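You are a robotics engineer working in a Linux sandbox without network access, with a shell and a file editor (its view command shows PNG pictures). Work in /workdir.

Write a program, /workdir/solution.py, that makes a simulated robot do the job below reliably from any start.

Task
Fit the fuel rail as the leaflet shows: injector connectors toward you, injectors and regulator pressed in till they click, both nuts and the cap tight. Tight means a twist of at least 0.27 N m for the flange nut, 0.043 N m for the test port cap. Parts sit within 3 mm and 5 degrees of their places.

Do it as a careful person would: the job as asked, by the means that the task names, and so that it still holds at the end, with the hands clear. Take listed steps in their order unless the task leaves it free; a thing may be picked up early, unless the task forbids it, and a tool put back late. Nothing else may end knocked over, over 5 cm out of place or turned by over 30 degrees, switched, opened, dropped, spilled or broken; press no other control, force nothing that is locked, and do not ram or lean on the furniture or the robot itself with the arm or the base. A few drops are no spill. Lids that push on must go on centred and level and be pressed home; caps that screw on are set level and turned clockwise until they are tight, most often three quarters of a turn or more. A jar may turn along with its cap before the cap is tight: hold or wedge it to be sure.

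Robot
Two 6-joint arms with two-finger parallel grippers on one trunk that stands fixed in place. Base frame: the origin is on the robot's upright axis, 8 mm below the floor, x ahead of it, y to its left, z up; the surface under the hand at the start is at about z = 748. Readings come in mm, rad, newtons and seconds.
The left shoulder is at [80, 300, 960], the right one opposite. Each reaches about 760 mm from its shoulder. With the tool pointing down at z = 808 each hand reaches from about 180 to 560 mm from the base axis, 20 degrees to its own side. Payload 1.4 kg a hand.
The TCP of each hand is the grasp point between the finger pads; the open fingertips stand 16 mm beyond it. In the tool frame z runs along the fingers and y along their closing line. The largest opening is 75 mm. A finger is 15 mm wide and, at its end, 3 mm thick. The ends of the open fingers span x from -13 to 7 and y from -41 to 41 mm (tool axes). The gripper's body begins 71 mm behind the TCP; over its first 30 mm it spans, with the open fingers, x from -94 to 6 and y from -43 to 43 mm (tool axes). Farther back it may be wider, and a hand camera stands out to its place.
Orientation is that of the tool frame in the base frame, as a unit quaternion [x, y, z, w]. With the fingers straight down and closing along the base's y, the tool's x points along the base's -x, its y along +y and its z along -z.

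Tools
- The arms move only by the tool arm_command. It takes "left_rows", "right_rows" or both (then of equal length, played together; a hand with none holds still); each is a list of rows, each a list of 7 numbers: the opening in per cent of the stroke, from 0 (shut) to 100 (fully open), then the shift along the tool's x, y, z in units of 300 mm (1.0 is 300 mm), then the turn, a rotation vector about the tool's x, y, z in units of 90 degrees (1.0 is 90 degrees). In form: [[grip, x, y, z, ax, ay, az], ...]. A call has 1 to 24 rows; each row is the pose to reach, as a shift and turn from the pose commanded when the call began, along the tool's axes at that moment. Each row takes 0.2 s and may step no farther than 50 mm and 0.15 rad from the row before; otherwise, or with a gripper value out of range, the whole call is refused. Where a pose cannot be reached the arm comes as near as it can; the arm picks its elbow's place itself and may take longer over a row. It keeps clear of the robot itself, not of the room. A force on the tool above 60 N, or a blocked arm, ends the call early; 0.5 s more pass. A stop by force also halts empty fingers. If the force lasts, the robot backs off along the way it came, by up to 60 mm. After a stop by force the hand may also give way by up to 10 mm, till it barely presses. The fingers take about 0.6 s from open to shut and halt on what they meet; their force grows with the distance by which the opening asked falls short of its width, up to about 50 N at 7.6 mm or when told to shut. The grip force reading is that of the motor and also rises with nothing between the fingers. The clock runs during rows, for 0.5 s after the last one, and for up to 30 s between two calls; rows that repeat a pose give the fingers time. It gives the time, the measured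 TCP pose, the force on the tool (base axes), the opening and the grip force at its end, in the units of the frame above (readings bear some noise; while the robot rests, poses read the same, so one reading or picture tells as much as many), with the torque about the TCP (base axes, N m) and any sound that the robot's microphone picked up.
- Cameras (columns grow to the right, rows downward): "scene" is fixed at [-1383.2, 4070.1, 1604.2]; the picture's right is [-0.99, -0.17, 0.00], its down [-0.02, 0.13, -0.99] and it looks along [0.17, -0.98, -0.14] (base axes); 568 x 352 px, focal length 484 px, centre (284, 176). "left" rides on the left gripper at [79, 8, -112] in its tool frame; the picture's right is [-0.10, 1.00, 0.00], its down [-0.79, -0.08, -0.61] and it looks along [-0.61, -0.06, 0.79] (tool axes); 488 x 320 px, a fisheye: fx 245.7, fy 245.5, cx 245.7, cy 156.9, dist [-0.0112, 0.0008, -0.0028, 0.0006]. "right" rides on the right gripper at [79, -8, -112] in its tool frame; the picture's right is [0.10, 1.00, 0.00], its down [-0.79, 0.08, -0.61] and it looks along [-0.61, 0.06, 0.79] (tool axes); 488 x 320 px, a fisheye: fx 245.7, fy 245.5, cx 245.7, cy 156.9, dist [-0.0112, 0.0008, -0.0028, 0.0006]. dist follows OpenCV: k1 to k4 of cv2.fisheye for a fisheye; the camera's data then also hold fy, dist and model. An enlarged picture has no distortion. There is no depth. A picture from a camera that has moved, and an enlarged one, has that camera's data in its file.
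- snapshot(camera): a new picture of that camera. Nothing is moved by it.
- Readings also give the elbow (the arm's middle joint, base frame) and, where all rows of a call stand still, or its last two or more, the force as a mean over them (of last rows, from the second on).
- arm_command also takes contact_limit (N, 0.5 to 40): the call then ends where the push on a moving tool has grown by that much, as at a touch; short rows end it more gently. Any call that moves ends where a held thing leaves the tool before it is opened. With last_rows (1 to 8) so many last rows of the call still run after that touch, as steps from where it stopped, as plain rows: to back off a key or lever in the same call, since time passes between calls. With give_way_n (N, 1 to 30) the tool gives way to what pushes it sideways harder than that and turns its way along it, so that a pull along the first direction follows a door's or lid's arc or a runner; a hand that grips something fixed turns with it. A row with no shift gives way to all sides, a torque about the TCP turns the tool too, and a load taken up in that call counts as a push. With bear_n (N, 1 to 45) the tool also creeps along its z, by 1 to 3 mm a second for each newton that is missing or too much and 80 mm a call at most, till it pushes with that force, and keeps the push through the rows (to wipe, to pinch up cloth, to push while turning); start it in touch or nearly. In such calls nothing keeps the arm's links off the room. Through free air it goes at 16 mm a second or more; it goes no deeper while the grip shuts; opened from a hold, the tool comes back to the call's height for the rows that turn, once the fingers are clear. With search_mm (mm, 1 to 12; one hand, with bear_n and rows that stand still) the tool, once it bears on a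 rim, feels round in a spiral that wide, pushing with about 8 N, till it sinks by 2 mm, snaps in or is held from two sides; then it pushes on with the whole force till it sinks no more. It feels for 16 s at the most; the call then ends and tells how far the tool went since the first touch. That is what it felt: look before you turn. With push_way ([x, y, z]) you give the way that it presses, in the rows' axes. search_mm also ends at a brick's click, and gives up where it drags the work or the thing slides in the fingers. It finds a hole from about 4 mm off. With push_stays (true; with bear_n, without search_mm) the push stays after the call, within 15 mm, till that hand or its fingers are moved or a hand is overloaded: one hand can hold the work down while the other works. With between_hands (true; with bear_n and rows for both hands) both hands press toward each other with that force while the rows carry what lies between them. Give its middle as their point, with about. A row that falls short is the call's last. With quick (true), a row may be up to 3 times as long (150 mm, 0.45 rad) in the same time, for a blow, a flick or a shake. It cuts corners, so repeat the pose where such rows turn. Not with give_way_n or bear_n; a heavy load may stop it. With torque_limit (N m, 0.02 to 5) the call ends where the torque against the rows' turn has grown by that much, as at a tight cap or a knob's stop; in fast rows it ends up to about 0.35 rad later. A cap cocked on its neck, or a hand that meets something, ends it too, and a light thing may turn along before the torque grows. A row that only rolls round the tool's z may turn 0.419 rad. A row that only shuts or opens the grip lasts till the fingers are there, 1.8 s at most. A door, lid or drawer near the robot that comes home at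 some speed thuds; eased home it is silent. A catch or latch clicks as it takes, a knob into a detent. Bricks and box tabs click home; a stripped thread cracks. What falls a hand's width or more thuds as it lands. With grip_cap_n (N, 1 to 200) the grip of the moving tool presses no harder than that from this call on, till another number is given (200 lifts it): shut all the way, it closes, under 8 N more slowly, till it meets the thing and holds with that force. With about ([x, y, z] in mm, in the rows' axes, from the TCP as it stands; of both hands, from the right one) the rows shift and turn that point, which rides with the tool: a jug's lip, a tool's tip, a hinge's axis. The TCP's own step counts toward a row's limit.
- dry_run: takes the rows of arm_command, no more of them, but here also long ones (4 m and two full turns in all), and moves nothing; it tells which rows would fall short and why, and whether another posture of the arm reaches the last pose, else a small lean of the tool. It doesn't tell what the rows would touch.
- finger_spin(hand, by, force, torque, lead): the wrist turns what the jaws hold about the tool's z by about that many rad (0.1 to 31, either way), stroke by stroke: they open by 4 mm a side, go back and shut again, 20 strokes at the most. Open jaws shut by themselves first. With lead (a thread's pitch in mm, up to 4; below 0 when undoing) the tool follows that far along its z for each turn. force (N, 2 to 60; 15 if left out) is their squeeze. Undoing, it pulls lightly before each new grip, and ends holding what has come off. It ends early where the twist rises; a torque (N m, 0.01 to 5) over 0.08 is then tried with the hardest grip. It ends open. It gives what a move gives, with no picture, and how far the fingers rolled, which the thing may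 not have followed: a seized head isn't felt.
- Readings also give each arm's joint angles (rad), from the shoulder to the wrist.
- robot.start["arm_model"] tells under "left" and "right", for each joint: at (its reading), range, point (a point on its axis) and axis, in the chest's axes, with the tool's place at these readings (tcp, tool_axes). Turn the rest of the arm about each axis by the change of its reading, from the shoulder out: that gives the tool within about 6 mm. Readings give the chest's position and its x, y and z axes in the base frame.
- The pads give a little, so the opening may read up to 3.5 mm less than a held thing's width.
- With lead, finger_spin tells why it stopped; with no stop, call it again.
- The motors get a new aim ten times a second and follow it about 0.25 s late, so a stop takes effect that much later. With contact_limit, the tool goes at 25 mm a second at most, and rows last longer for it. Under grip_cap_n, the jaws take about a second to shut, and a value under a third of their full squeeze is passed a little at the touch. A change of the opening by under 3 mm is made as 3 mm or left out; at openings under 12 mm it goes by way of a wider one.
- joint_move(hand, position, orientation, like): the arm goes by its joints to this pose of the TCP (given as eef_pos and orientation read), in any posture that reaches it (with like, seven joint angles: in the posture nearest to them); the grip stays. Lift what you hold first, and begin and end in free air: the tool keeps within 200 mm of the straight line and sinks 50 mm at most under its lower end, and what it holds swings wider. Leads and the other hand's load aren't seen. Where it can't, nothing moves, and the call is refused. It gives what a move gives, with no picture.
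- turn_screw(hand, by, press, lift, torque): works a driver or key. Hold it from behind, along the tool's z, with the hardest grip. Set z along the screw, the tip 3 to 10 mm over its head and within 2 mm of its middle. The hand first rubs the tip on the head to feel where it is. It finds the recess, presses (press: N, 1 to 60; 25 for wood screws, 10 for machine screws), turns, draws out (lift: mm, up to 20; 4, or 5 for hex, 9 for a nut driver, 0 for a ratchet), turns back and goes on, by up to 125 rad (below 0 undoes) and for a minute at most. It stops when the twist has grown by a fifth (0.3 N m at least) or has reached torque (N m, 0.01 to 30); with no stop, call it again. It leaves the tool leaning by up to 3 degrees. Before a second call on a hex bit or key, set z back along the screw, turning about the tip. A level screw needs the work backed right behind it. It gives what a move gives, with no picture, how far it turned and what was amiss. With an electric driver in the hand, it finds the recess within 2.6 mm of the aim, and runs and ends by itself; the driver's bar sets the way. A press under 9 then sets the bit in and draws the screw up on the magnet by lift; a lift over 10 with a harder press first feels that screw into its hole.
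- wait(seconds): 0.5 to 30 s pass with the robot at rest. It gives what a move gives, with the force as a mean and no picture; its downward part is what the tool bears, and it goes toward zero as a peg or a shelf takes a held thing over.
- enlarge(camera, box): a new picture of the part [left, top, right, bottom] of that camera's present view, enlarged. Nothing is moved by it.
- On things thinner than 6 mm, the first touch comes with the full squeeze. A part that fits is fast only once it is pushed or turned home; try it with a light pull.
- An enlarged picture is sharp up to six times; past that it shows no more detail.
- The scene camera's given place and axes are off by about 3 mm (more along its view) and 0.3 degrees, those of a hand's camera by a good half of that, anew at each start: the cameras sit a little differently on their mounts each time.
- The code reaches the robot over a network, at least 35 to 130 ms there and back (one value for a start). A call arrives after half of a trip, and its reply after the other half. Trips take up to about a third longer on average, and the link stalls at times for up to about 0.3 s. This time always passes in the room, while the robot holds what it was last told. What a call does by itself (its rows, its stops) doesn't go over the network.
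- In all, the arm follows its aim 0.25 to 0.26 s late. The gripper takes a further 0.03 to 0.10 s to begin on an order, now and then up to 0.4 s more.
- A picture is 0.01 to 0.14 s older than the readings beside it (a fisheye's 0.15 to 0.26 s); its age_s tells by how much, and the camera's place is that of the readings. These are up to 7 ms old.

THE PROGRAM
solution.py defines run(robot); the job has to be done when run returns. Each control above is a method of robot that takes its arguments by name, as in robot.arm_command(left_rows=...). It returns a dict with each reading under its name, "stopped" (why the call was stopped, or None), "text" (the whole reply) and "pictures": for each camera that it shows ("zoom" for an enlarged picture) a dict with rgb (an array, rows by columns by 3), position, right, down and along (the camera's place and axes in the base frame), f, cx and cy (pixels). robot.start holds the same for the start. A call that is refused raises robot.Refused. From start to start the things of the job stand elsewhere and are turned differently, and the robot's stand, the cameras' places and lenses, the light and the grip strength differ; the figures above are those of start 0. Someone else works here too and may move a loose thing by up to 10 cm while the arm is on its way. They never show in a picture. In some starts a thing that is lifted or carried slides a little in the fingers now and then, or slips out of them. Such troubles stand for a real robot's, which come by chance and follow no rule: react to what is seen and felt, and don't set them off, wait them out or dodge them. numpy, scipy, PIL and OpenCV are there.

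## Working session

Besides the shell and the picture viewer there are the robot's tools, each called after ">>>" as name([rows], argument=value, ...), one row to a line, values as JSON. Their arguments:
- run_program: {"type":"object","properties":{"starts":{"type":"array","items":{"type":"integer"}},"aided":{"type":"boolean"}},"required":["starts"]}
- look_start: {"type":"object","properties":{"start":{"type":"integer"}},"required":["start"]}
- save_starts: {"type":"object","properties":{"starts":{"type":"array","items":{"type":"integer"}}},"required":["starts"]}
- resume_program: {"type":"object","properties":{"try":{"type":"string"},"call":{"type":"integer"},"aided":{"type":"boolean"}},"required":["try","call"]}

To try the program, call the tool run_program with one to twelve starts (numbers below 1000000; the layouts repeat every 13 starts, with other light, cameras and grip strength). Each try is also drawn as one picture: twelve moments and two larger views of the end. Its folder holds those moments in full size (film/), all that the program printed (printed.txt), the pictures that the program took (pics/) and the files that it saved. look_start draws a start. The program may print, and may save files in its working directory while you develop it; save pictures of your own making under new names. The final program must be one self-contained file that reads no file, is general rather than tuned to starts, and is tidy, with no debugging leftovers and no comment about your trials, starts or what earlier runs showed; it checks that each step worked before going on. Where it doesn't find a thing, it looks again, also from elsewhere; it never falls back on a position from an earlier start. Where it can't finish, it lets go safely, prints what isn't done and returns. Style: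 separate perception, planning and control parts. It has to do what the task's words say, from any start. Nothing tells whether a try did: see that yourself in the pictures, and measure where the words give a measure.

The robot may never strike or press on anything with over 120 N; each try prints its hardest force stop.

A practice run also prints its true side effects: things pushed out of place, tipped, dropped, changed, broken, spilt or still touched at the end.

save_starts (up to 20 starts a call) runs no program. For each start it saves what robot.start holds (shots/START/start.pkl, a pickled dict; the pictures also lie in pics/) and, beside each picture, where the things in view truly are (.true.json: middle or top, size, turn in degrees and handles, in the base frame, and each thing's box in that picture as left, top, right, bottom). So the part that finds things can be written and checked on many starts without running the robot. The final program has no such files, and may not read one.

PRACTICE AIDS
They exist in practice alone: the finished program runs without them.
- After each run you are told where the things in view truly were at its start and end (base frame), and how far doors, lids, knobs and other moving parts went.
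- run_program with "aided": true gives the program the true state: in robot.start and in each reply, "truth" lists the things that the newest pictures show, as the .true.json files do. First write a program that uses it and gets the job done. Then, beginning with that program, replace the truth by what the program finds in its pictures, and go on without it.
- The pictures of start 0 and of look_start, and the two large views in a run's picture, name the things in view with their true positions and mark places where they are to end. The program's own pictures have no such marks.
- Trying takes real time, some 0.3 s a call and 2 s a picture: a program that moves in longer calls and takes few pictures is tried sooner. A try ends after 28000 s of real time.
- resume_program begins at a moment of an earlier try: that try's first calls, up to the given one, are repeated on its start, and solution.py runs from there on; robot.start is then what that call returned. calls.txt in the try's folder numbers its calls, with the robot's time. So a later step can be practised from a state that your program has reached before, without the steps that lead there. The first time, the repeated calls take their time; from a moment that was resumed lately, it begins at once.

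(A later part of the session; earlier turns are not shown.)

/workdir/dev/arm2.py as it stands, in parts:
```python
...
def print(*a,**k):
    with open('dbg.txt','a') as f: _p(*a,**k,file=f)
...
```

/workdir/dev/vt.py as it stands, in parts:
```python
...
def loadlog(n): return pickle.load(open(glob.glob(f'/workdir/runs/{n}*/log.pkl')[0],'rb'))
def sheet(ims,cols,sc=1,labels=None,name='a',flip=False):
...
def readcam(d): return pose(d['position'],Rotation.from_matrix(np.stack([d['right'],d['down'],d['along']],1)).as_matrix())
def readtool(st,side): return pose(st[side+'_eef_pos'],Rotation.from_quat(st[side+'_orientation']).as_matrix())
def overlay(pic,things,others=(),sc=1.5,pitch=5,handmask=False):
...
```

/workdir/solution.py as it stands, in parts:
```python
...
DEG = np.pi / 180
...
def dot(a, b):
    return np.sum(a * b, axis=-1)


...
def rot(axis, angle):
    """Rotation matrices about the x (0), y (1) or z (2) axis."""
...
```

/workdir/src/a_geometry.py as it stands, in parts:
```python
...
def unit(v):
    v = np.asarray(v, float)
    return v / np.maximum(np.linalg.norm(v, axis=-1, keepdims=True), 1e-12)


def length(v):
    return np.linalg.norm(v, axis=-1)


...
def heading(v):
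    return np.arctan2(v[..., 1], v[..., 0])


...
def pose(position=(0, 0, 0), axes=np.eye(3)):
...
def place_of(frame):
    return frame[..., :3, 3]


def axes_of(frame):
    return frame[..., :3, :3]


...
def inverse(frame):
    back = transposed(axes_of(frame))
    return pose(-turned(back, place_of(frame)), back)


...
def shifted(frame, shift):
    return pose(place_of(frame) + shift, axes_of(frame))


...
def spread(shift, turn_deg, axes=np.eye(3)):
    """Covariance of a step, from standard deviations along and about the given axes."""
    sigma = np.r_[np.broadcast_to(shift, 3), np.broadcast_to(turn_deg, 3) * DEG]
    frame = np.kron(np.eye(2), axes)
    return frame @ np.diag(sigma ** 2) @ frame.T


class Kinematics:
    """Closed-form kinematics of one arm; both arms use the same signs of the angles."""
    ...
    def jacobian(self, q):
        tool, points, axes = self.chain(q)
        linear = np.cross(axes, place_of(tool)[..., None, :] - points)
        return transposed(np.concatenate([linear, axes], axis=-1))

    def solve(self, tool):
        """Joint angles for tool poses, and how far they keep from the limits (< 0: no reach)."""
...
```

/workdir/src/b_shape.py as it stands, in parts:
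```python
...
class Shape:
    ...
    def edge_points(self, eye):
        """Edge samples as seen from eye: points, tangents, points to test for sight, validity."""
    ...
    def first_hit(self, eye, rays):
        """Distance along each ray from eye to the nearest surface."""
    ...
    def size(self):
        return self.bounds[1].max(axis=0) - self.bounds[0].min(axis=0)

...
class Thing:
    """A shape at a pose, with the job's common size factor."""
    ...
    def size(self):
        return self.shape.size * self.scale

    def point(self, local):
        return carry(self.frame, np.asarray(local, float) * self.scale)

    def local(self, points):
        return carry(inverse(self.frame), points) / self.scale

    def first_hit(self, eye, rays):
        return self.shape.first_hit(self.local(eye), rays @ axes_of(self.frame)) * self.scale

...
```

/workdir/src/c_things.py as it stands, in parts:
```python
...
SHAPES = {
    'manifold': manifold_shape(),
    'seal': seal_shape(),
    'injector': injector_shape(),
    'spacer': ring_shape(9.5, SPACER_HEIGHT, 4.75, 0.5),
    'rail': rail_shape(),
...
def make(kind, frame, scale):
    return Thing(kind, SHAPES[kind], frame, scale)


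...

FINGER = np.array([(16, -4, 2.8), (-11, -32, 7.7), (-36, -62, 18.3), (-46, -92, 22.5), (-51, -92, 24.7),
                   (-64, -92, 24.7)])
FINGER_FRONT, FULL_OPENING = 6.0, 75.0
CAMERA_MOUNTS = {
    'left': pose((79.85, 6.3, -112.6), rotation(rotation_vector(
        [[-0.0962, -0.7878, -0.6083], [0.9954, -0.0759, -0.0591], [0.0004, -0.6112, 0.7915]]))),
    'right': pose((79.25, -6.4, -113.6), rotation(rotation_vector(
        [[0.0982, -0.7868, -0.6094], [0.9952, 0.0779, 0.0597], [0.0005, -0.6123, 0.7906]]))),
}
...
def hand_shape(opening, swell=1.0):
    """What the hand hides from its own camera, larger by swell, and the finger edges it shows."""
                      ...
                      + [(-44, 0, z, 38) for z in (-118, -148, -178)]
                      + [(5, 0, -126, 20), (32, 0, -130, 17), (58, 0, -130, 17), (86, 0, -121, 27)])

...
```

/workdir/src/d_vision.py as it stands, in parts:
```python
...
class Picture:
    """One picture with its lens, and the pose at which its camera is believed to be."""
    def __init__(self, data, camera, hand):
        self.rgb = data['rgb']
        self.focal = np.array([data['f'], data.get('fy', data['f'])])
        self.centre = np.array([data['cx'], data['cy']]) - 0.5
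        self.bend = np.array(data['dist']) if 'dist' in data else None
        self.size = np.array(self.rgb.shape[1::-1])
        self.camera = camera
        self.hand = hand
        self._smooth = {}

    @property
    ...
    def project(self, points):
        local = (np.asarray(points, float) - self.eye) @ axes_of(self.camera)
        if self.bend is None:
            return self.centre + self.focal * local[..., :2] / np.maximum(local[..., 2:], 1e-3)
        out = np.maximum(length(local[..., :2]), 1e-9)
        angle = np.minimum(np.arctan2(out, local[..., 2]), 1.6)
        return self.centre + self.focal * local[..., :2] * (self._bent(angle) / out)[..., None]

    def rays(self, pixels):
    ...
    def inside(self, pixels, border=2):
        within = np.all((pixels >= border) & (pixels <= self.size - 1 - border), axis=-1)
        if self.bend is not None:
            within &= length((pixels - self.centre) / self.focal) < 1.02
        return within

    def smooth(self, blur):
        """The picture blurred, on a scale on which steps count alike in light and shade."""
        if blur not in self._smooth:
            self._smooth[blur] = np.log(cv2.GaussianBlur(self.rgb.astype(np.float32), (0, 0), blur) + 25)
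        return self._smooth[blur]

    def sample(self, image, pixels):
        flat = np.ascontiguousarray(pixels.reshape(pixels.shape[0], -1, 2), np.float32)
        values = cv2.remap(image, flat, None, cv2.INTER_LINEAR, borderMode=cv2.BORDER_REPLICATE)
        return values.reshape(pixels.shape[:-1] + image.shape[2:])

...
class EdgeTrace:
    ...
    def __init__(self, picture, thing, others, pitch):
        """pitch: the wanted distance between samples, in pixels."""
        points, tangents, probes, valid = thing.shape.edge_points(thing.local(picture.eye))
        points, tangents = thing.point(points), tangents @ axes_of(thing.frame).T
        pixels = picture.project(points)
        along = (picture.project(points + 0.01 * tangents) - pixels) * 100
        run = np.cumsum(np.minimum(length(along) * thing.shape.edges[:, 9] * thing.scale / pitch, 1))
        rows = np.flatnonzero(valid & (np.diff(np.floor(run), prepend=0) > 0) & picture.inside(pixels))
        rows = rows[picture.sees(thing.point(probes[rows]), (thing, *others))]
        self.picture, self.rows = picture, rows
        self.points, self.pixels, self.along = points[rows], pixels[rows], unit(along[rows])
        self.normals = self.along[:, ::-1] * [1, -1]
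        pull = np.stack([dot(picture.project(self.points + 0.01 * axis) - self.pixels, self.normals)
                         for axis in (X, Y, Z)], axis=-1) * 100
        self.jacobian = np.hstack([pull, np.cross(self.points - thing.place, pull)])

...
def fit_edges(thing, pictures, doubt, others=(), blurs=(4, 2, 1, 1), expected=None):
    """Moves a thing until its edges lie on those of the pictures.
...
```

View /workdir/pics/a.png

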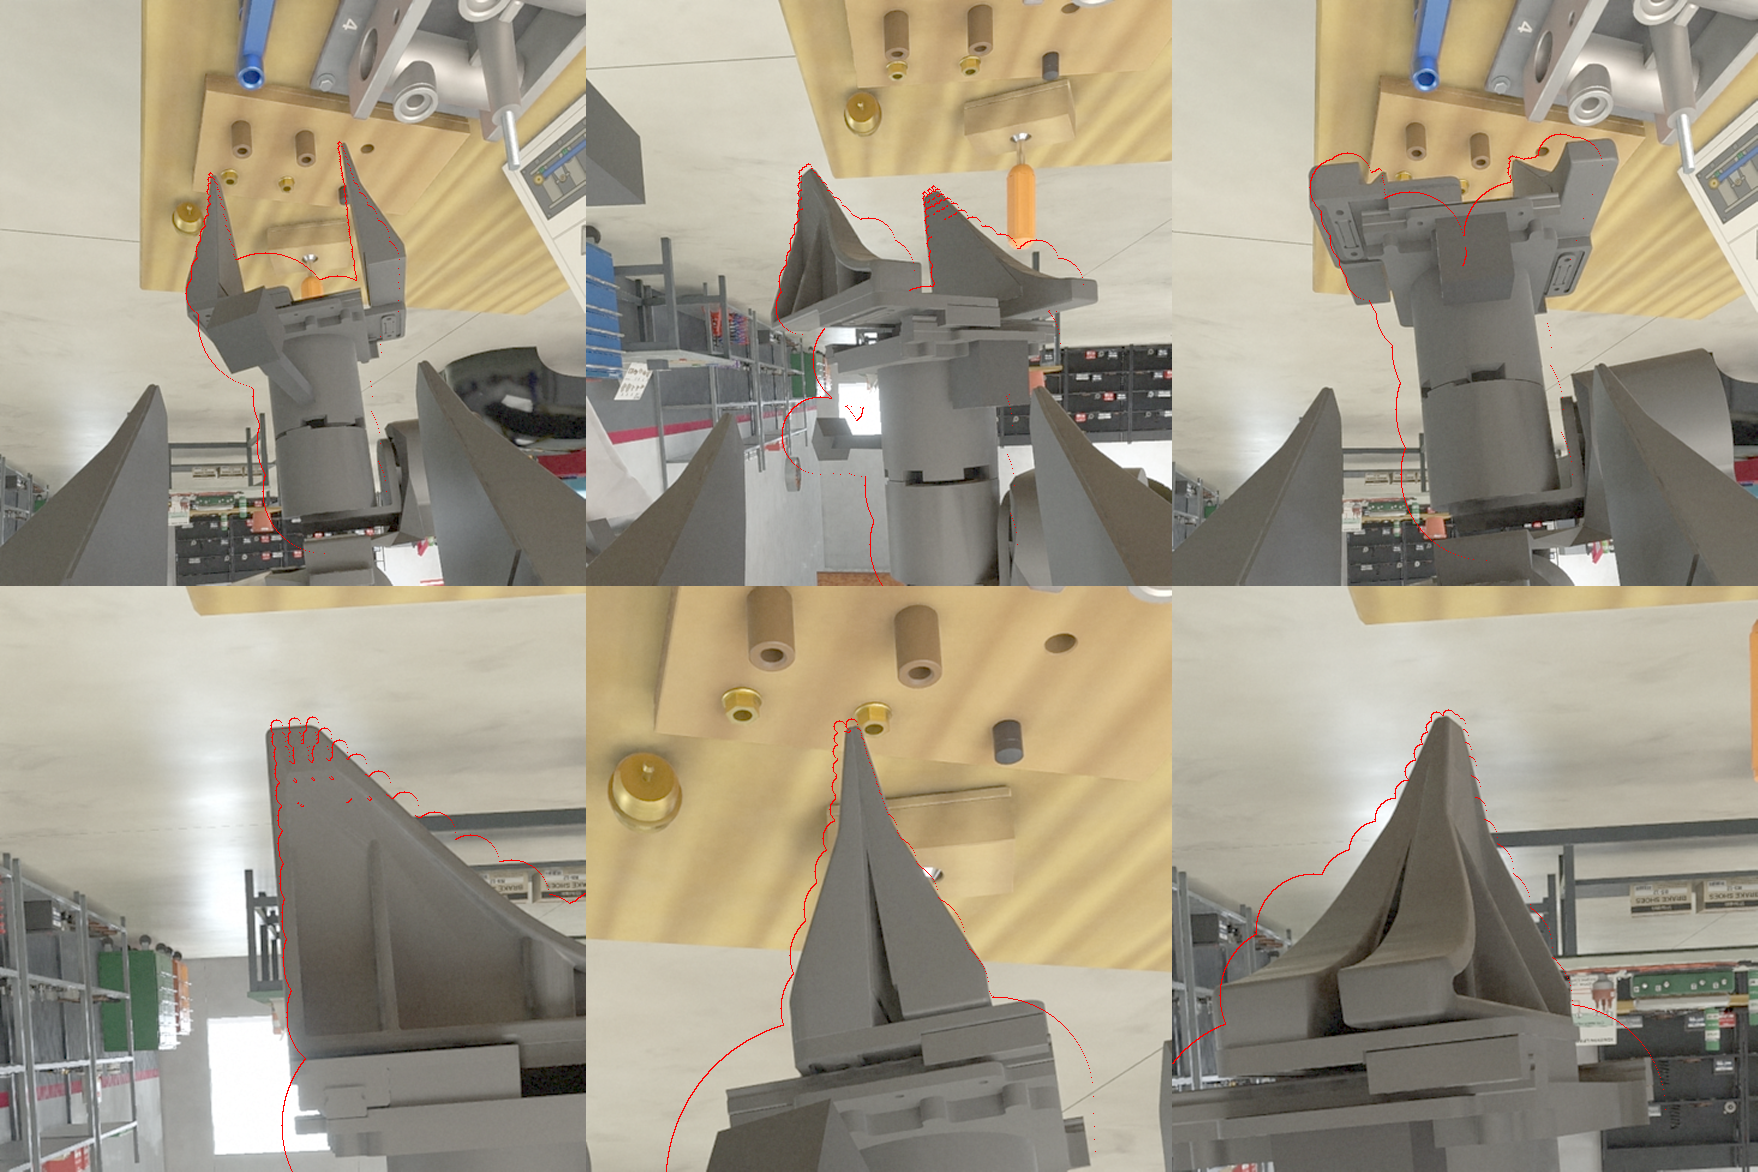

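```bash
cd /workdir && python - <<'EOF'
s=open('src/c_things.py').read()
s=s.replace('''(-36, -62, 18.3), (-46, -92, 22.5), (-51, -92, 24.7),
                   (-64, -92, 24.7)])''','''(-36, -58, 18.3), (-46, -76, 22.5), (-51, -92, 24.7),
                   (-64, -92, 24.7)])''')
s=s.replace('''[(5, 0, -126, 20), (32, 0, -130, 17), (58, 0, -130, 17), (86, 0, -121, 27)])''','''[(-80, 0, -105, 24), (8, 0, -127, 15), (32, 0, -127, 15), (56, 0, -127, 15),
                         (86, 0, -121, 24)])''')
open('src/c_things.py','w').write(s)
s=open('src/d_vision.py').read()
s=s.replace('''        self._smooth = {}
''','''        self._smooth, self._fields = {}, {}
''')
s=s.replace('''    def sample(self, image, pixels):''','''    def edge_field(self, blur):
        """Sharp edges spread over blur pixels, as the first two harmonics of their direction."""
        if blur not in self._fields:
            image = self.smooth(0.7)
            dx, dy = (cv2.Sobel(image, cv2.CV_32F, *order) / 8 for order in ((1, 0), (0, 1)))
            tensor = dot(dx, dx) - dot(dy, dy) + 2j * dot(dx, dy)
            slope = np.sqrt(np.abs(tensor)).astype(np.float32)
            crest = np.maximum(slope - cv2.GaussianBlur(slope, (0, 0), 2), 0)
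            strength = crest ** 2 / (crest ** 2 + 0.012 ** 2) * self.unhidden
            phase = tensor / (np.abs(tensor) + 1e-12)
            field = np.dstack([part(phase ** k) * strength for k in (1, 2) for part in (np.real, np.imag)])
            field = cv2.GaussianBlur(field.astype(np.float32), (0, 0), blur) * (0.5 + blur)
            self._fields[blur] = field / np.maximum(1, length(field) / 1.4)[..., None]
        return self._fields[blur]

    @cached_property
    def unhidden(self):
        """1 for pixels that show neither the hand nor the rim of the lens, else 0."""
        columns, rows = (np.arange(1.5, size, 4) for size in self.size)
        pixels = np.stack(np.meshgrid(columns, rows), axis=-1).reshape(-1, 2)
        free = self.inside(pixels, 0) & np.isinf(self.hand.first_hit(self.eye, self.rays(pixels)))
        free = cv2.erode(free.reshape(len(rows), -1).astype(np.uint8), np.ones((2, 2)))
        return cv2.resize(free, tuple(self.size), interpolation=cv2.INTER_NEAREST)

    def sample(self, image, pixels):''')
s=s.replace('''        """pitch: the wanted distance between samples, in pixels."""
        points, tangents, probes, valid = thing.shape.edge_points(thing.local(picture.eye))''','''        """pitch: the wanted distance between samples, in pixels."""
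        points, tangents, probes, valid = thing.shape.edge_points(thing.local(picture.eye))''')
s+='''

def sweep(thing, pictures, places, blur, tile=110.0, samples=60):
    """How well the thing's edges match the pictures when it is shifted to each of many places.

    blur is the match tolerance in mm.  The score is near 0 for a chance match and at most 1.
    """
    total, weight = np.zeros(len(places)), np.zeros(len(places))
    cells, members = np.unique(np.floor(places[:, :2] / tile), axis=0, return_inverse=True)
    for cell in range(len(cells)):
        rows = np.flatnonzero(members.ravel() == cell)
        sample = thing.at(pose(places[rows].mean(axis=0), axes_of(thing.frame)))
        for picture in pictures:
            if not picture.inside(picture.project(sample.middle), -0.3 * picture.size.min()):
                continue
            points, tangents, probes, valid = thing.shape.edge_points(sample.local(picture.eye))
            chosen = np.flatnonzero(valid)[::max(1, len(points) // (3 * samples))]
            sight = sample.point(probes[chosen]) - picture.eye
            chosen = chosen[sample.first_hit(picture.eye, unit(sight)) > length(sight) - 0.8]
            points, tangents = sample.point(points[chosen]), tangents[chosen] @ axes_of(sample.frame).T
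            run = picture.project(points + 0.1 * tangents) - picture.project(points)
            shares, phase = length(run) / length(run).sum(), -np.exp(2j * heading(run))
            pattern = np.stack([0.6 * phase.real, 0.6 * phase.imag,
                                0.4 * (phase ** 2).real, 0.4 * (phase ** 2).imag], axis=-1) * shares[:, None]
            per_mm = picture.focal[0] / length(sample.middle - picture.eye)
            field = picture.edge_field(float(np.clip(np.round(blur * per_mm), 1, 12)))
            pixels = picture.project(points + (places[rows] - sample.place)[:, None])
            shown = picture.inside(pixels) * picture.sample(picture.unhidden, pixels)
            total[rows] += np.einsum('npk,pk,np->n', picture.sample(field, pixels), pattern, shown)
            weight[rows] += shown @ shares
    return total / (weight + 0.3)


def summits(places, scores, apart, count):
    """Indices of the best places that lie some way apart."""
    chosen, scores = [], scores.copy()
    while len(chosen) < count and scores.max() > 0:
        chosen.append(int(scores.argmax()))
        scores[length(places - places[chosen[-1]]) < apart] = 0
    return chosen


def level_grid(low, high, step, z):
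    x, y = np.meshgrid(*[np.arange(a, b + 1e-6, step) for a, b in zip(low, high)])
    return np.column_stack([x.ravel(), y.ravel(), np.full(x.size, float(z))])
'''
open('src/d_vision.py','w').write(s)
EOF
cat dev/survey1.py
cat > dev/t.py <<'EOF'
exec(open('/workdir/dev/vt.py').read())
ims=[]
def pics_of(n):
    L=pickle.load(open(glob.glob(f'/workdir/runs/00[78]_start{n}/log.pkl')[0],'rb')); out=[]
    for e in L:
        for k,d in e['pictures'].items():
            if k=='scene': continue
            side=k if k!='zoom' else e['tag']; c=readcam(d); p=Picture(d,c,Thing('hand',hand_shape(75),c@inverse(CAMERA_MOUNTS[side]))); p.side=side; out.append(p)
    return out
if __name__=='__main__':
  for n in (0,1,9):
    P=[p for p in pics_of(n) if p.bend is not None]
    for p in P: ims.append(np.where(p.unhidden[...,None]>0,p.rgb,p.rgb//2+np.array([0,0,100],np.uint8)))
  sheet(ims,5,sc=.7,flip=True)
EOF
python dev/t.py; cp dev/t.py dev/sv.py
```

```text
LOG=[]
def keep(r,tag):
    d={k:v for k,v in r.items() if k!='text'}; d['tag']=tag; LOG.append(d); return r
def run(robot):
    keep(robot.start,'start')
    L=Arm(robot,'left'); R=Arm(robot,'right')
    def shots(A,boxes):
        keep(robot.snapshot(camera=A.side),A.side); LOG[-1]['state']={k:v for k,v in A.last.items() if k.startswith(A.side)}
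        for b in boxes:
            keep(robot.enlarge(camera=A.side,box=b),A.side); LOG[-1]['state']={k:v for k,v in A.last.items() if k.startswith(A.side)}
    for A,s in ((L,1),(R,-1)):
        A.move([A.p[0],A.p[1],1000],hold=0)
        A.move([380,330*s,1010],Ry(-15)@DOWN,hold=2)
    for A,s in ((L,1),(R,-1)):
        for p,yaw,pitch in [([380,330,1020],0,-15),([500,330,1040],0,-35),([520,100,1040],-23,-38),([370,90,1020],-34,-12)]:
            A.move([p[0],p[1]*s,p[2]],Rz(yaw*s)@Ry(pitch)@DOWN,hold=2)
            shots(A,[[100,0,250,150],[240,0,390,150]])
        A.move([330,330*s,1000],DOWN,hold=2)
    pickle.dump(LOG,open('log.pkl','wb'))
```

View /workdir/pics/a.png

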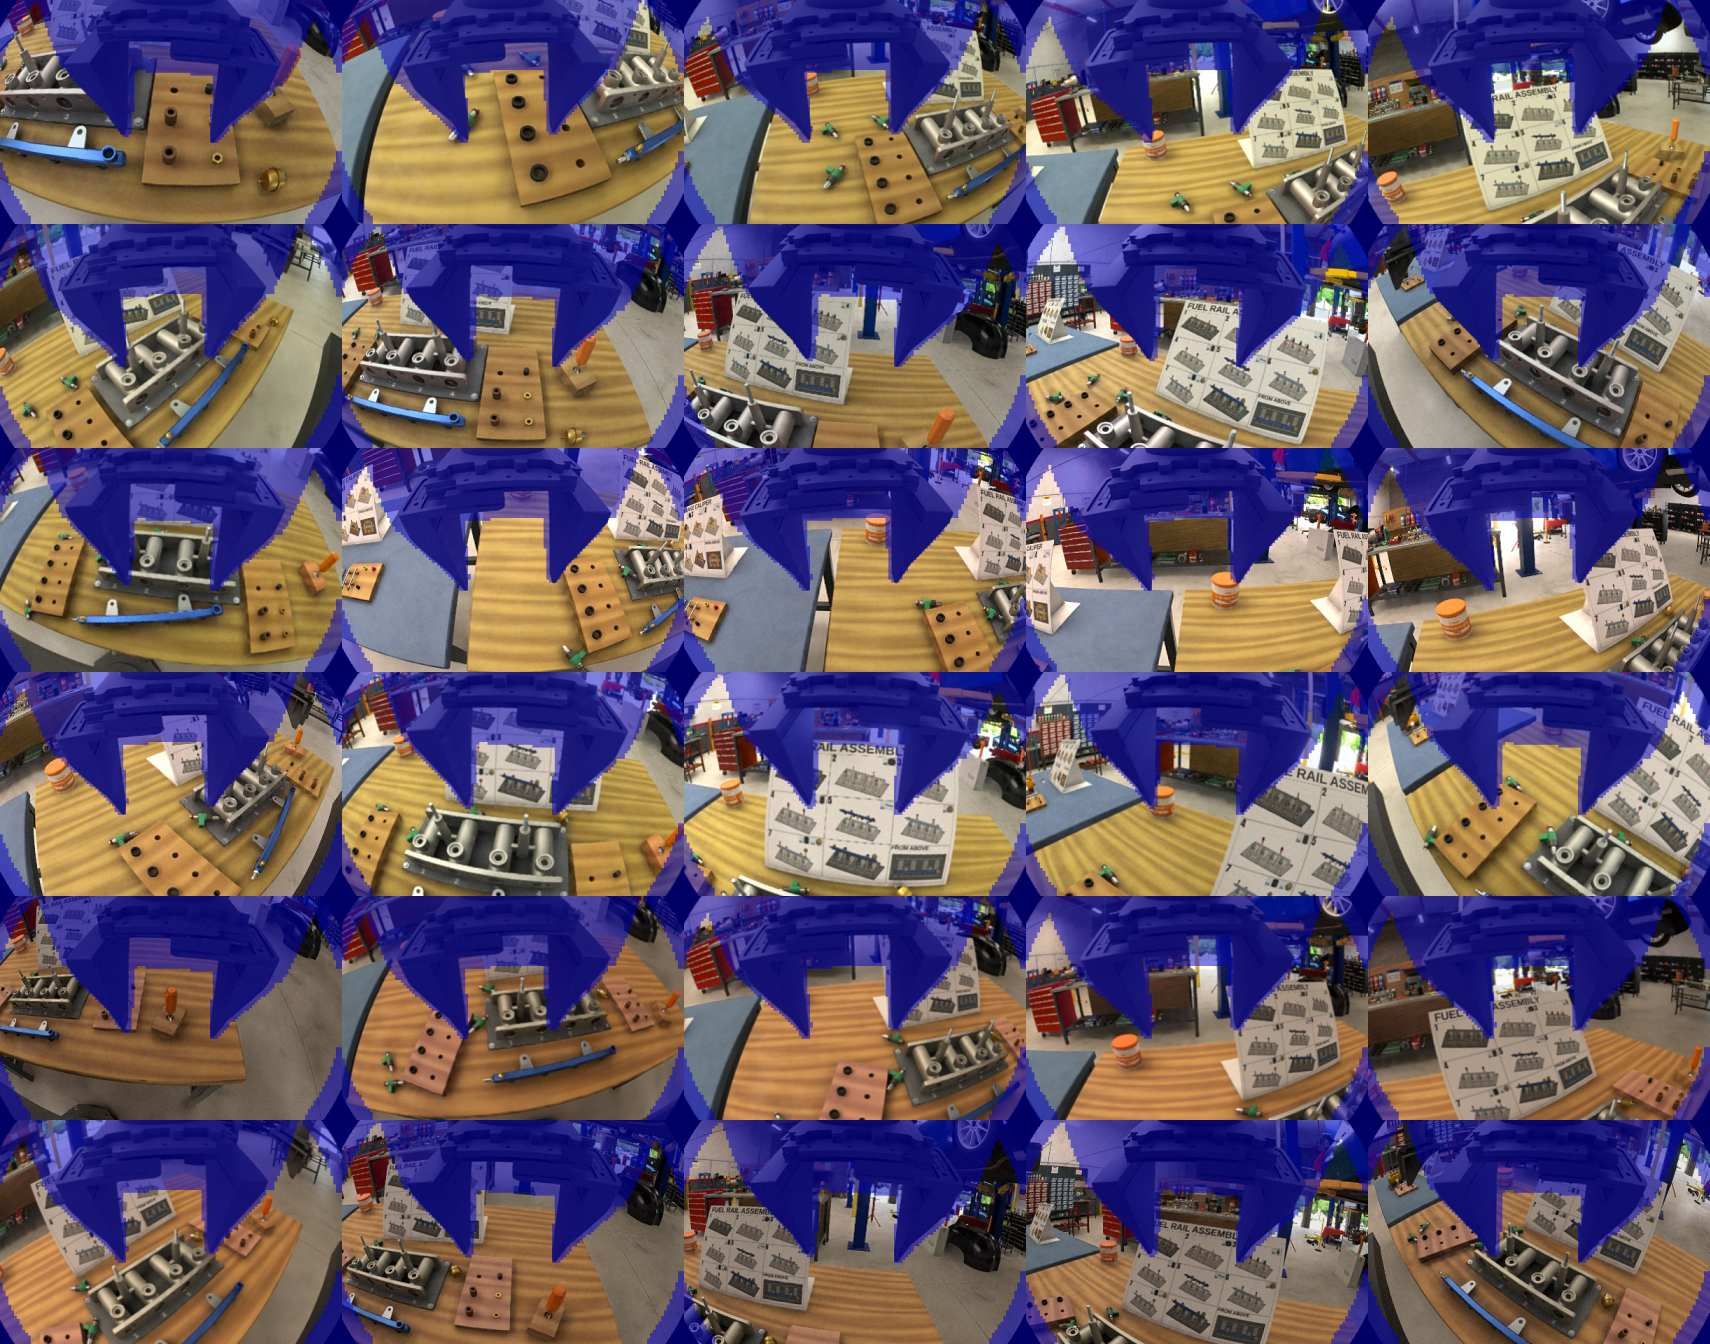

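```bash
cd /workdir && cat > dev/t.py <<'EOF'
__name__='x'; exec(open('/workdir/dev/sv.py').read())
def search(p):
    places=level_grid((380,-340),(700,200),7,740); c=[]
    for s in (.88,.99):
        for yaw in np.arange(-20,21,4)*DEG:
            t=make('manifold',pose(axes=rot(2,yaw)),s); sc=sweep(t,[p],places,6,tile=200,samples=120)
            c+=[(sc[i],t.at(shifted(t.frame,places[i]))) for i in summits(places,sc,25,3)]
    c.sort(key=lambda a:-a[0]); out=[]
    for sc,t in c[:14]: out.append((sc,fit_edges(t,[p],spread(20,4),blurs=(4,3,2,1.5,1,.7))))
    return out
ims=[]
for n in range(13):
    P=[p for p in pics_of(n) if p.bend is not None]
    for p in (P[5],P[9]):
        t0=time.time(); o=search(p); b=max(o,key=lambda a:a[1].match)[1]
        print(n,p.side,'%.1fs'%(time.time()-t0),np.array([a[0] for a in o[:4]]),np.array([a[1].match for a in o]),b.count)
        ims.append(overlay(p,[b.thing],sc=.8,pitch=4)[:190])
sheet(ims,4,flip=True)
EOF
python dev/t.py
```

```text
0 left 3.8s [0.39 0.33 0.31 0.28] [0.66 0.66 0.66 0.45 0.5  0.5  0.44 0.5  0.66 0.45 0.66 0.44 0.32 0.31] 828
0 right 3.8s [0.38 0.35 0.32 0.29] [0.7  0.7  0.7  0.7  0.51 0.51 0.55 0.4  0.56 0.31 0.44 0.28 0.55 0.3 ] 974
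1 left 3.7s [0.29 0.27 0.25 0.23] [0.65 0.65 0.66 0.28 0.28 0.31 0.65 0.3  0.22 0.25 0.27 0.25 0.33 0.49] 614
1 right 3.7s [0.36 0.35 0.32 0.3 ] [0.76 0.76 0.76 0.49 0.5  0.76 0.5  0.76 0.44 0.31 0.76 0.44 0.5  0.42] 658
2 left 3.7s [0.38 0.37 0.31 0.31] [0.65 0.65 0.49 0.65 0.48 0.65 0.49 0.52 0.51 0.49 0.65 0.65 0.65 0.64] 870
2 right 3.9s [0.41 0.36 0.32 0.31] [0.69 0.69 0.53 0.43 0.52 0.69 0.69 0.43 0.43 0.38 0.68 0.69 0.32 0.37] 819
3 left 3.8s [0.35 0.34 0.32 0.3 ] [0.62 0.63 0.63 0.62 0.63 0.63 0.59 0.47 0.31 0.62 0.43 0.42 0.63 0.37] 744
3 right 3.8s [0.39 0.38 0.36 0.33] [0.65 0.65 0.64 0.65 0.49 0.64 0.65 0.49 0.64 0.49 0.5  0.49 0.5  0.5 ] 957
4 left 3.6s [0.42 0.39 0.31 0.31] [0.68 0.68 0.68 0.51 0.48 0.47 0.51 0.47 0.68 0.55 0.36 0.51 0.68 0.36] 865
4 right 3.7s [0.44 0.39 0.36 0.33] [0.62 0.62 0.62 0.44 0.46 0.46 0.44 0.61 0.44 0.29 0.46 0.36 0.27 0.61] 970
5 left 3.5s [0.35 0.3  0.29 0.28] [0.62 0.62 0.62 0.51 0.46 0.39 0.51 0.51 0.44 0.45 0.35 0.36 0.64 0.37] 725
5 right 3.7s [0.35 0.35 0.32 0.3 ] [0.53 0.53 0.53 0.36 0.31 0.54 0.32 0.37 0.39 0.33 0.31 0.36 0.53 0.34] 786
6 left 3.5s [0.35 0.31 0.3  0.3 ] [0.62 0.62 0.62 0.62 0.63 0.45 0.49 0.62 0.62 0.46 0.42 0.49 0.35 0.5 ] 712
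6 right 3.7s [0.39 0.35 0.35 0.34] [0.63 0.64 0.64 0.64 0.63 0.64 0.49 0.49 0.47 0.63 0.46 0.32 0.48 0.36] 909
7 left 3.8s [0.38 0.36 0.33 0.3 ] [0.67 0.67 0.67 0.5  0.5  0.67 0.68 0.4  0.5  0.67 0.37 0.67 0.44 0.42] 848
7 right 3.7s [0.4  0.39 0.34 0.33] [0.65 0.65 0.65 0.65 0.65 0.48 0.65 0.65 0.48 0.47 0.38 0.65 0.41 0.3 ] 873
8 left 3.4s [0.39 0.37 0.31 0.31] [0.65 0.65 0.65 0.65 0.64 0.65 0.41 0.32 0.43 0.4  0.33 0.36 0.27 0.34] 589
8 right 3.5s [0.44 0.43 0.36 0.35] [0.68 0.67 0.67 0.67 0.68 0.67 0.45 0.51 0.51 0.45 0.67 0.67 0.5  0.52] 888
9 left 3.5s [0.41 0.39 0.34 0.33] [0.65 0.65 0.66 0.5  0.51 0.5  0.49 0.66 0.5  0.44 0.65 0.37 0.65 0.27] 913
9 right 3.6s [0.43 0.36 0.35 0.32] [0.7  0.69 0.69 0.54 0.51 0.5  0.54 0.54 0.53 0.28 0.3  0.51 0.3  0.36] 836
10 left 3.5s [0.4  0.32 0.31 0.29] [0.62 0.62 0.62 0.45 0.44 0.45 0.62 0.44 0.26 0.39 0.44 0.62 0.44 0.35] 874
10 right 3.7s [0.4  0.39 0.33 0.3 ] [0.58 0.58 0.58 0.41 0.45 0.44 0.45 0.58 0.41 0.45 0.27 0.34 0.36 0.36] 969
11 left 3.5s [0.35 0.35 0.33 0.3 ] [0.68 0.69 0.69 0.69 0.69 0.67 0.69 0.5  0.5  0.52 0.41 0.43 0.68 0.5 ] 861
11 right 3.5s [0.39 0.32 0.32 0.31] [0.62 0.62 0.63 0.5  0.62 0.43 0.5  0.63 0.5  0.41 0.44 0.35 0.63 0.44] 757
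12 left 3.7s [0.41 0.35 0.34 0.33] [0.65 0.66 0.66 0.66 0.66 0.65 0.45 0.45 0.29 0.47 0.35 0.29 0.46 0.22] 866
12 right 3.8s [0.41 0.41 0.33 0.32] [0.62 0.61 0.44 0.62 0.62 0.62 0.61 0.44 0.44 0.44 0.6  0.37 0.36 0.44] 898
```

View /workdir/pics/a.png

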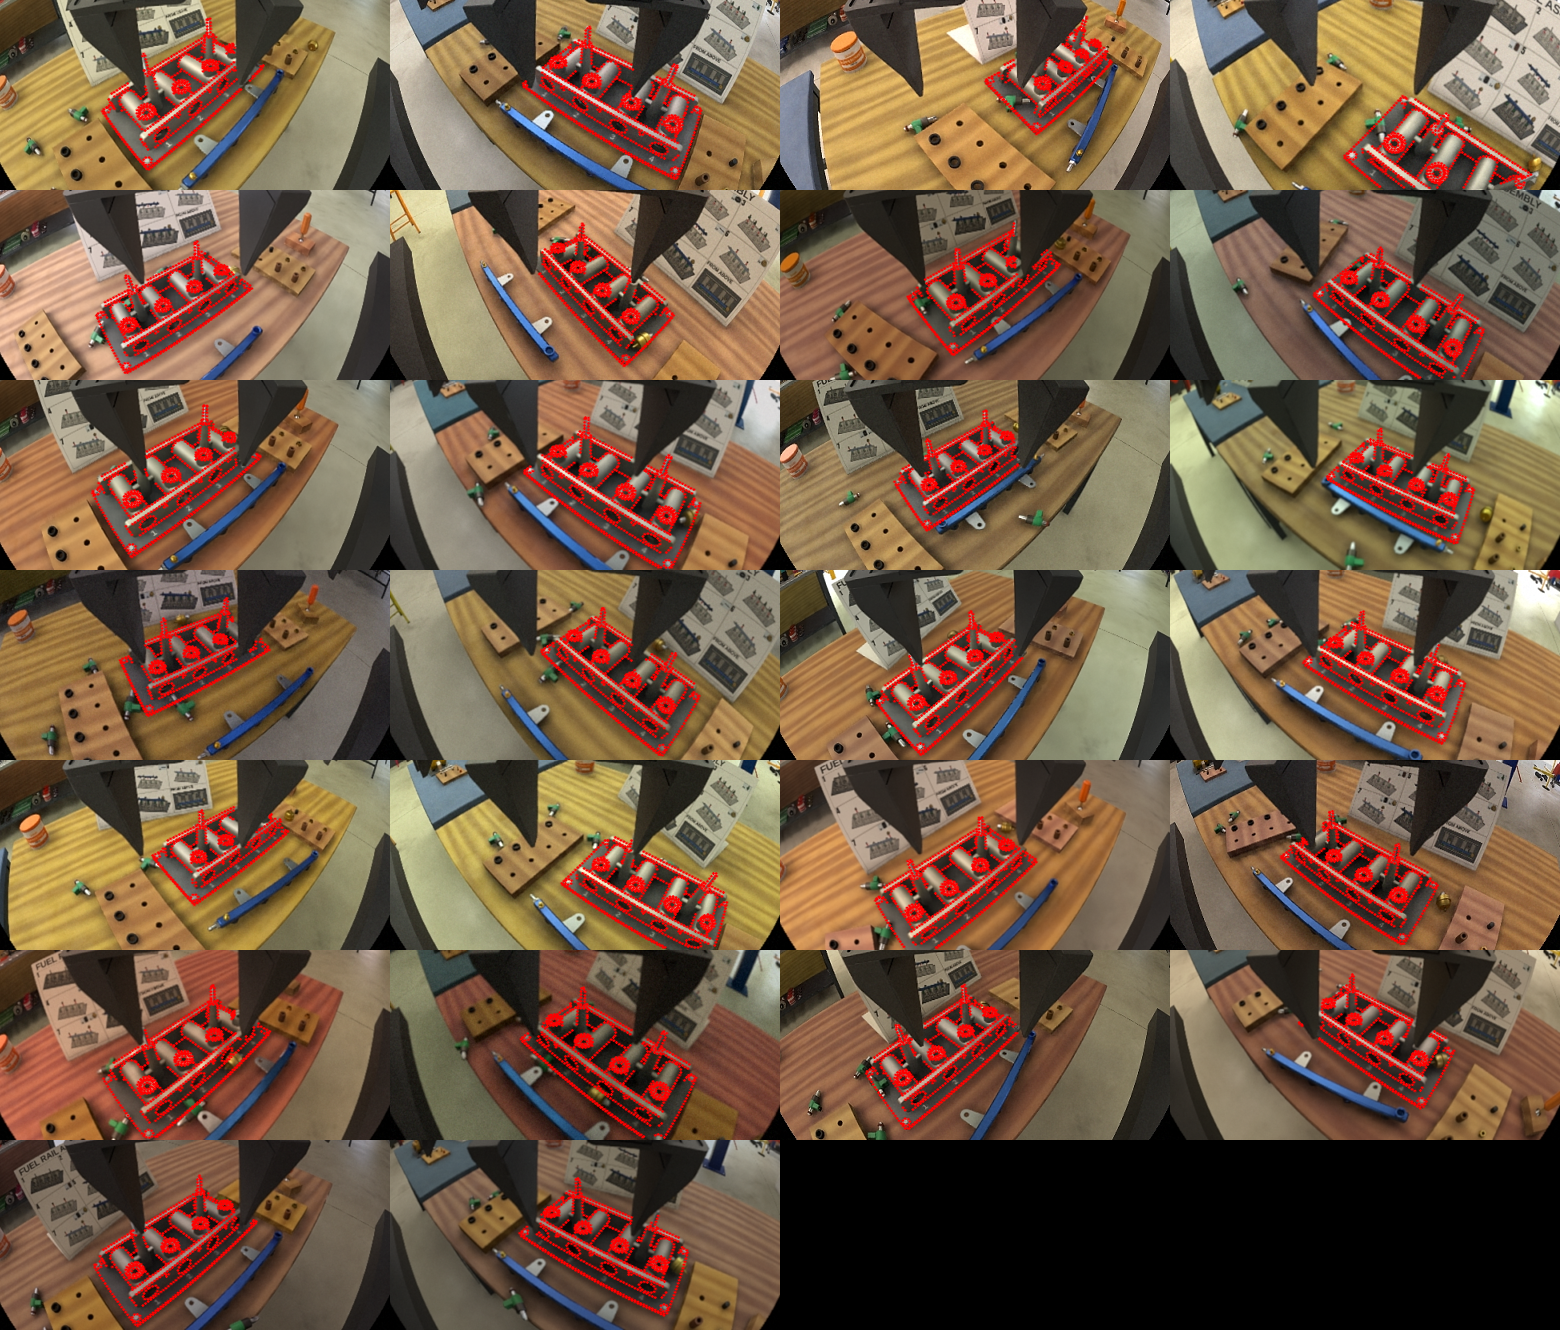

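```bash
cd /workdir
cat > dev/t.py <<'EOF'
exec(open('/workdir/dev/vt.py').read())
L=[e for e in loadlog('011') if e['kind']=='move']
for i,e in enumerate(L):
    side=e['side']; k=Kinematics(side); F=np.array(e.get(side+'_mean force',e[side+'_force']))
    if F[2]<7 and i%8: continue
    qc=k.solve(e['cmd'])[0]; qm=k.solve(readtool(e,side))[0]
    tau=k.jacobian(qm).T@np.r_[F/1000,e[side+'_wrist_torque']]
    print(i,side[0],e['tag'],place_of(readtool(e,side)).round(1),'F',F,'lag',(qc-qm)/DEG,'tau',tau)
EOF
python dev/t.py | cut -c1-210
```

```text
0 l None [516.6  79.7 900.5] F [-2.    0.85  0.49] lag [ 0.07  0.31 -0.18 -0.61  0.46 -0.26] tau [-0.12 -0.04  0.51  0.51 -0.07  0.05]
8 l None [528.1  89.7 893.7] F [ 1.9 -0.1  0.8] lag [ 0.09  0.08  0.06 -0.9  -0.67  0.2 ] tau [ 0.4  -0.48 -0.76 -0.45  0.16 -0.  ]
16 l full [500.8  77.5 889.6] F [ 2.6 -1.8 -1.9] lag [ 0.12 -0.19  0.05 -0.99  0.41 -0.48] tau [-0.22  0.75 -0.22 -0.42 -0.08 -0.02]
24 l full [522.1  89.7 898.4] F [-5.7  3.4 -0.3] lag [ 0.13  0.41 -0.76  1.23  0.51  0.27] tau [0.34 0.46 1.88 1.41 0.08 0.03]
32 l full [527.8  80.3 893.5] F [-3.2  0.5 -1.3] lag [ 0.11 -0.04 -0.52  0.39 -0.41  0.14] tau [-0.47  0.87  1.37  0.84 -0.13 -0.02]
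40 l pos [511.7  78.3 898.8] F [ 5.4 -2.7 -1.3] lag [ 0.1  -0.42  0.02  0.54  0.33 -0.3 ] tau [-0.07  0.2  -1.33 -1.29 -0.04  0.03]
48 l pos [514.2  79.2 905.7] F [ 4.4 -3.2  1.3] lag [ 0.07 -0.1   0.02 -0.39  0.52 -0.32] tau [-0.5  -0.87 -1.91 -1.27 -0.21 -0.06]
56 l pos [531.1  86.2 902.1] F [1.2 0.  0.5] lag [ 0.05  0.13 -0.31  0.75 -0.42 -0.33] tau [ 0.3  -0.33 -0.48 -0.31  0.13 -0.  ]
64 l None [506.   82.8 899.9] F [ 5.8 -3.  -0.3] lag [-0.   -0.36  0.25 -1.06  0.59  0.42] tau [-0.04 -0.18 -1.72 -1.35 -0.06 -0.07]
72 l posslow [517.2  70.8 914.1] F [ 0.88 -0.87  1.35] lag [ 0.09 -0.1   0.24  0.34 -0.51 -0.37] tau [-0.21 -0.8  -0.87 -0.48 -0.03  0.02]
80 l posslow [534.5  90.3 906. ] F [-1.32  0.73 -0.04] lag [-0.04 -0.04 -0.29  0.61 -0.44 -0.51] tau [0.07 0.07 0.4  0.3  0.09 0.06]
88 l posslow [528.5  74.3 914.8] F [ 0.79 -0.51 -2.59] lag [ 0.31 -0.49 -0.07  0.5   0.01 -0.15] tau [-0.08  1.2   0.63  0.04 -0.05 -0.01]
96 l posslow [519.7  95.7 901.9] F [ 6.09 -2.55 -0.16] lag [ 0.19 -0.21 -0.3   0.46 -0.62  0.39] tau [ 0.12 -0.28 -1.81 -1.41  0.09 -0.01]
104 l posslow [509.2  85.4 903.7] F [-0.94  0.16 -2.34] lag [ 0.17 -0.15 -0.67  1.04  0.37 -0.18] tau [-0.19  1.1   0.99  0.36 -0.14  0.01]
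112 l creep [518.   80.6 907.5] F [-0.7 -0.5  2.9] lag [ 0.14  0.31 -0.02 -0.57 -0.43  0.39] tau [-0.32 -1.31 -0.8  -0.11 -0.07 -0.07]
120 l creep [518.3  80.5 895.5] F [ 0.3 -0.1  1.9] lag [ 0.14  0.25  0.07 -0.61 -0.42  0.38] tau [ 0.08 -0.86 -0.65 -0.17  0.05 -0.04]
128 l creep [518.7  85.  893.4] F [ 1.2 -1.6  0.8] lag [ 0.07 -0.17  0.37 -0.84 -0.42  0.32] tau [-0.43 -0.42 -0.69 -0.39 -0.13 -0.08]
136 l creep [518.3  81.9 894.1] F [-4.4  3.5 -1.7] lag [-0.04  0.24 -0.21 -0.4  -0.2  -0.1 ] tau [0.63 1.25 2.21 1.46 0.2  0.07]
144 l press [399.9 420.9 764.4] F [4.6  1.35 4.55] lag [-0.08  0.22  0.05 -0.3   0.11  0.03] tau [-0.09 -2.38 -2.48 -0.84 -0.03  0.01]
145 l press [399.7 420.7 764. ] F [4.16 1.33 7.33] lag [-0.06  0.48  0.02 -0.53  0.11  0.05] tau [-0.07 -3.29 -2.8  -0.65  0.06  0.04]
146 l press [399.6 419.8 763.1] F [ 2.94  0.7  13.59] lag [ 0.08  0.86  0.15 -1.14  0.09  0.08] tau [-0.08 -5.17 -3.28 -0.06  0.07 -0.02]
147 l press [399.1 420.  762.3] F [-0.4  -0.03 21.09] lag [ 0.03  1.36  0.1  -1.6   0.09  0.03] tau [ 0.04 -7.06 -3.16  1.07  0.17  0.01]
148 l press [398.  419.8 761. ] F [ 1.1  -0.29 26.9 ] lag [ 0.06  1.45  0.55 -2.7  -0.04  0.06] tau [-0.19 -9.42 -4.68  0.93  0.07 -0.06]
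149 l press [394.9 418.8 757.1] F [ 3.18  0.61 31.17] lag [ 0.02  1.73  0.46 -3.6   0.03  0.03] tau [ -0.19 -11.16  -5.99   0.76   0.07   0.02]
150 l press [394.3 419.  755.3] F [-0.63 -0.87 43.94] lag [-0.    2.42  0.82 -4.99 -0.04  0.  ] tau [ -0.25 -14.81  -6.46   2.22   0.17   0.  ]
152 l None [401.2 421.  767.7] F [-0.24 -0.44  1.81] lag [ 0.03  0.23 -0.08  0.21 -0.04  0.14] tau [-0.13 -0.49 -0.09  0.23  0.05 -0.01]
153 l bear [400.3 420.7 763.4] F [ 0.05 -0.13  9.9 ] lag [-0.01 -0.26 -0.38  0.87  0.05  0.1 ] tau [-0.06 -3.37 -1.58  0.44  0.12  0.01]
154 l None [400.3 420.7 763.4] F [ 0.55 -0.59  9.86] lag [-0.01 -0.26 -0.38  0.87  0.05  0.1 ] tau [-0.27 -3.45 -1.73  0.33  0.01 -0.03]
155 l bear [400.  420.7 762.2] F [ 0.5  -0.37 20.11] lag [-0.03 -0.76  0.13  0.39  0.06  0.09] tau [-0.17 -6.91 -3.3   0.85  0.03 -0.04]
156 l None [400.  420.7 762.2] F [ 1.51 -0.09 22.08] lag [-0.03 -0.76  0.13  0.39  0.06  0.09] tau [-0.24 -7.79 -4.03  0.68  0.06  0.02]
157 l bear [394.9 419.3 755.8] F [ 0.52 -0.54 34.17] lag [-0.04 -1.85  0.06  0.15 -0.02  0.08] tau [ -0.23 -11.72  -5.42   1.49   0.12  -0.03]
158 l None [394.9 419.3 755.8] F [ 0.37 -0.9  39.9 ] lag [-0.04 -1.85  0.06  0.15 -0.02  0.08] tau [ -0.36 -13.56  -6.14   1.88   0.05  -0.03]
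160 l None [399.8 420.4 863.4] F [ 0.95  0.12 -1.72] lag [ 0.07  0.24 -0.64  0.66 -0.06  0.06] tau [-0.03  0.44 -0.02 -0.36 -0.06 -0.04]
166 l press [569.3 439.5 763.7] F [-3.4  -0.06  7.92] lag [-0.01  0.4   0.1  -0.62  0.09  0.02] tau [ 0.4  -3.31 -1.17 -0.08  0.06  0.04]
167 l press [569.2 439.6 762.5] F [-13.91  -3.02  17.25] lag [-0.02  0.75  0.26 -1.24  0.08  0.  ] tau [ 0.39 -5.95 -0.05  1.24  0.02 -0.01]
168 l press [568.9 440.  761.3] F [-17.04  -4.23  23.8 ] lag [-0.07  1.11  0.42 -1.91  0.1  -0.06] tau [ 0.22 -8.56 -0.78  1.31 -0.01  0.  ]
169 l press [568.8 439.7 759.8] F [-19.13  -4.2   30.26] lag [-0.03  1.46  0.51 -2.45  0.05 -0.03] tau [  0.49 -11.37  -1.95   1.11   0.02   0.04]
170 l press [566.9 439.2 754.2] F [-23.03  -5.87  35.78] lag [-0.04  1.63  0.62 -3.36  0.08 -0.07] tau [  0.21 -13.2   -1.94   1.48  -0.08  -0.02]
171 l press [566.3 439.  752.2] F [-25.89  -5.98  46.81] lag [-0.02  2.53  0.65 -4.51 -0.    0.03] tau [  0.54 -17.96  -3.98   1.14   0.02   0.03]
174 l bear [570.3 440.2 763.8] F [-6.21 -1.16 10.5 ] lag [-0.07 -0.55  0.24  0.29  0.15 -0.02] tau [ 0.3  -4.13 -0.96  0.2   0.05 -0.01]
175 l None [570.3 440.2 763.9] F [-6.09 -1.11  9.86] lag [-0.07 -0.53  0.24  0.27  0.15 -0.02] tau [ 0.26 -3.8  -0.77  0.28  0.03  0.03]
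176 l bear [569.9 440.1 762.4] F [-11.78  -2.63  20.78] lag [-0.06 -0.71  0.22  0.36  0.09  0.09] tau [ 0.29 -8.15 -1.93  0.41 -0.04 -0.01]
177 l None [569.9 440.2 762.4] F [-9.41 -1.87 18.15] lag [-0.07 -0.71  0.23  0.35  0.09  0.08] tau [ 0.32 -7.3  -2.03  0.16  0.02  0.05]
178 l bear [567.3 439.5 753.9] F [-21.24  -4.92  36.17] lag [-0.06 -1.8   0.5   0.18  0.06  0.02] tau [  0.49 -13.8   -2.79   1.02   0.06   0.01]
179 l None [567.3 439.5 753.9] F [-21.19  -5.21  38.8 ] lag [-0.06 -1.8   0.5   0.18  0.06  0.02] tau [  0.27 -15.08  -3.54   0.79  -0.03   0.04]
```

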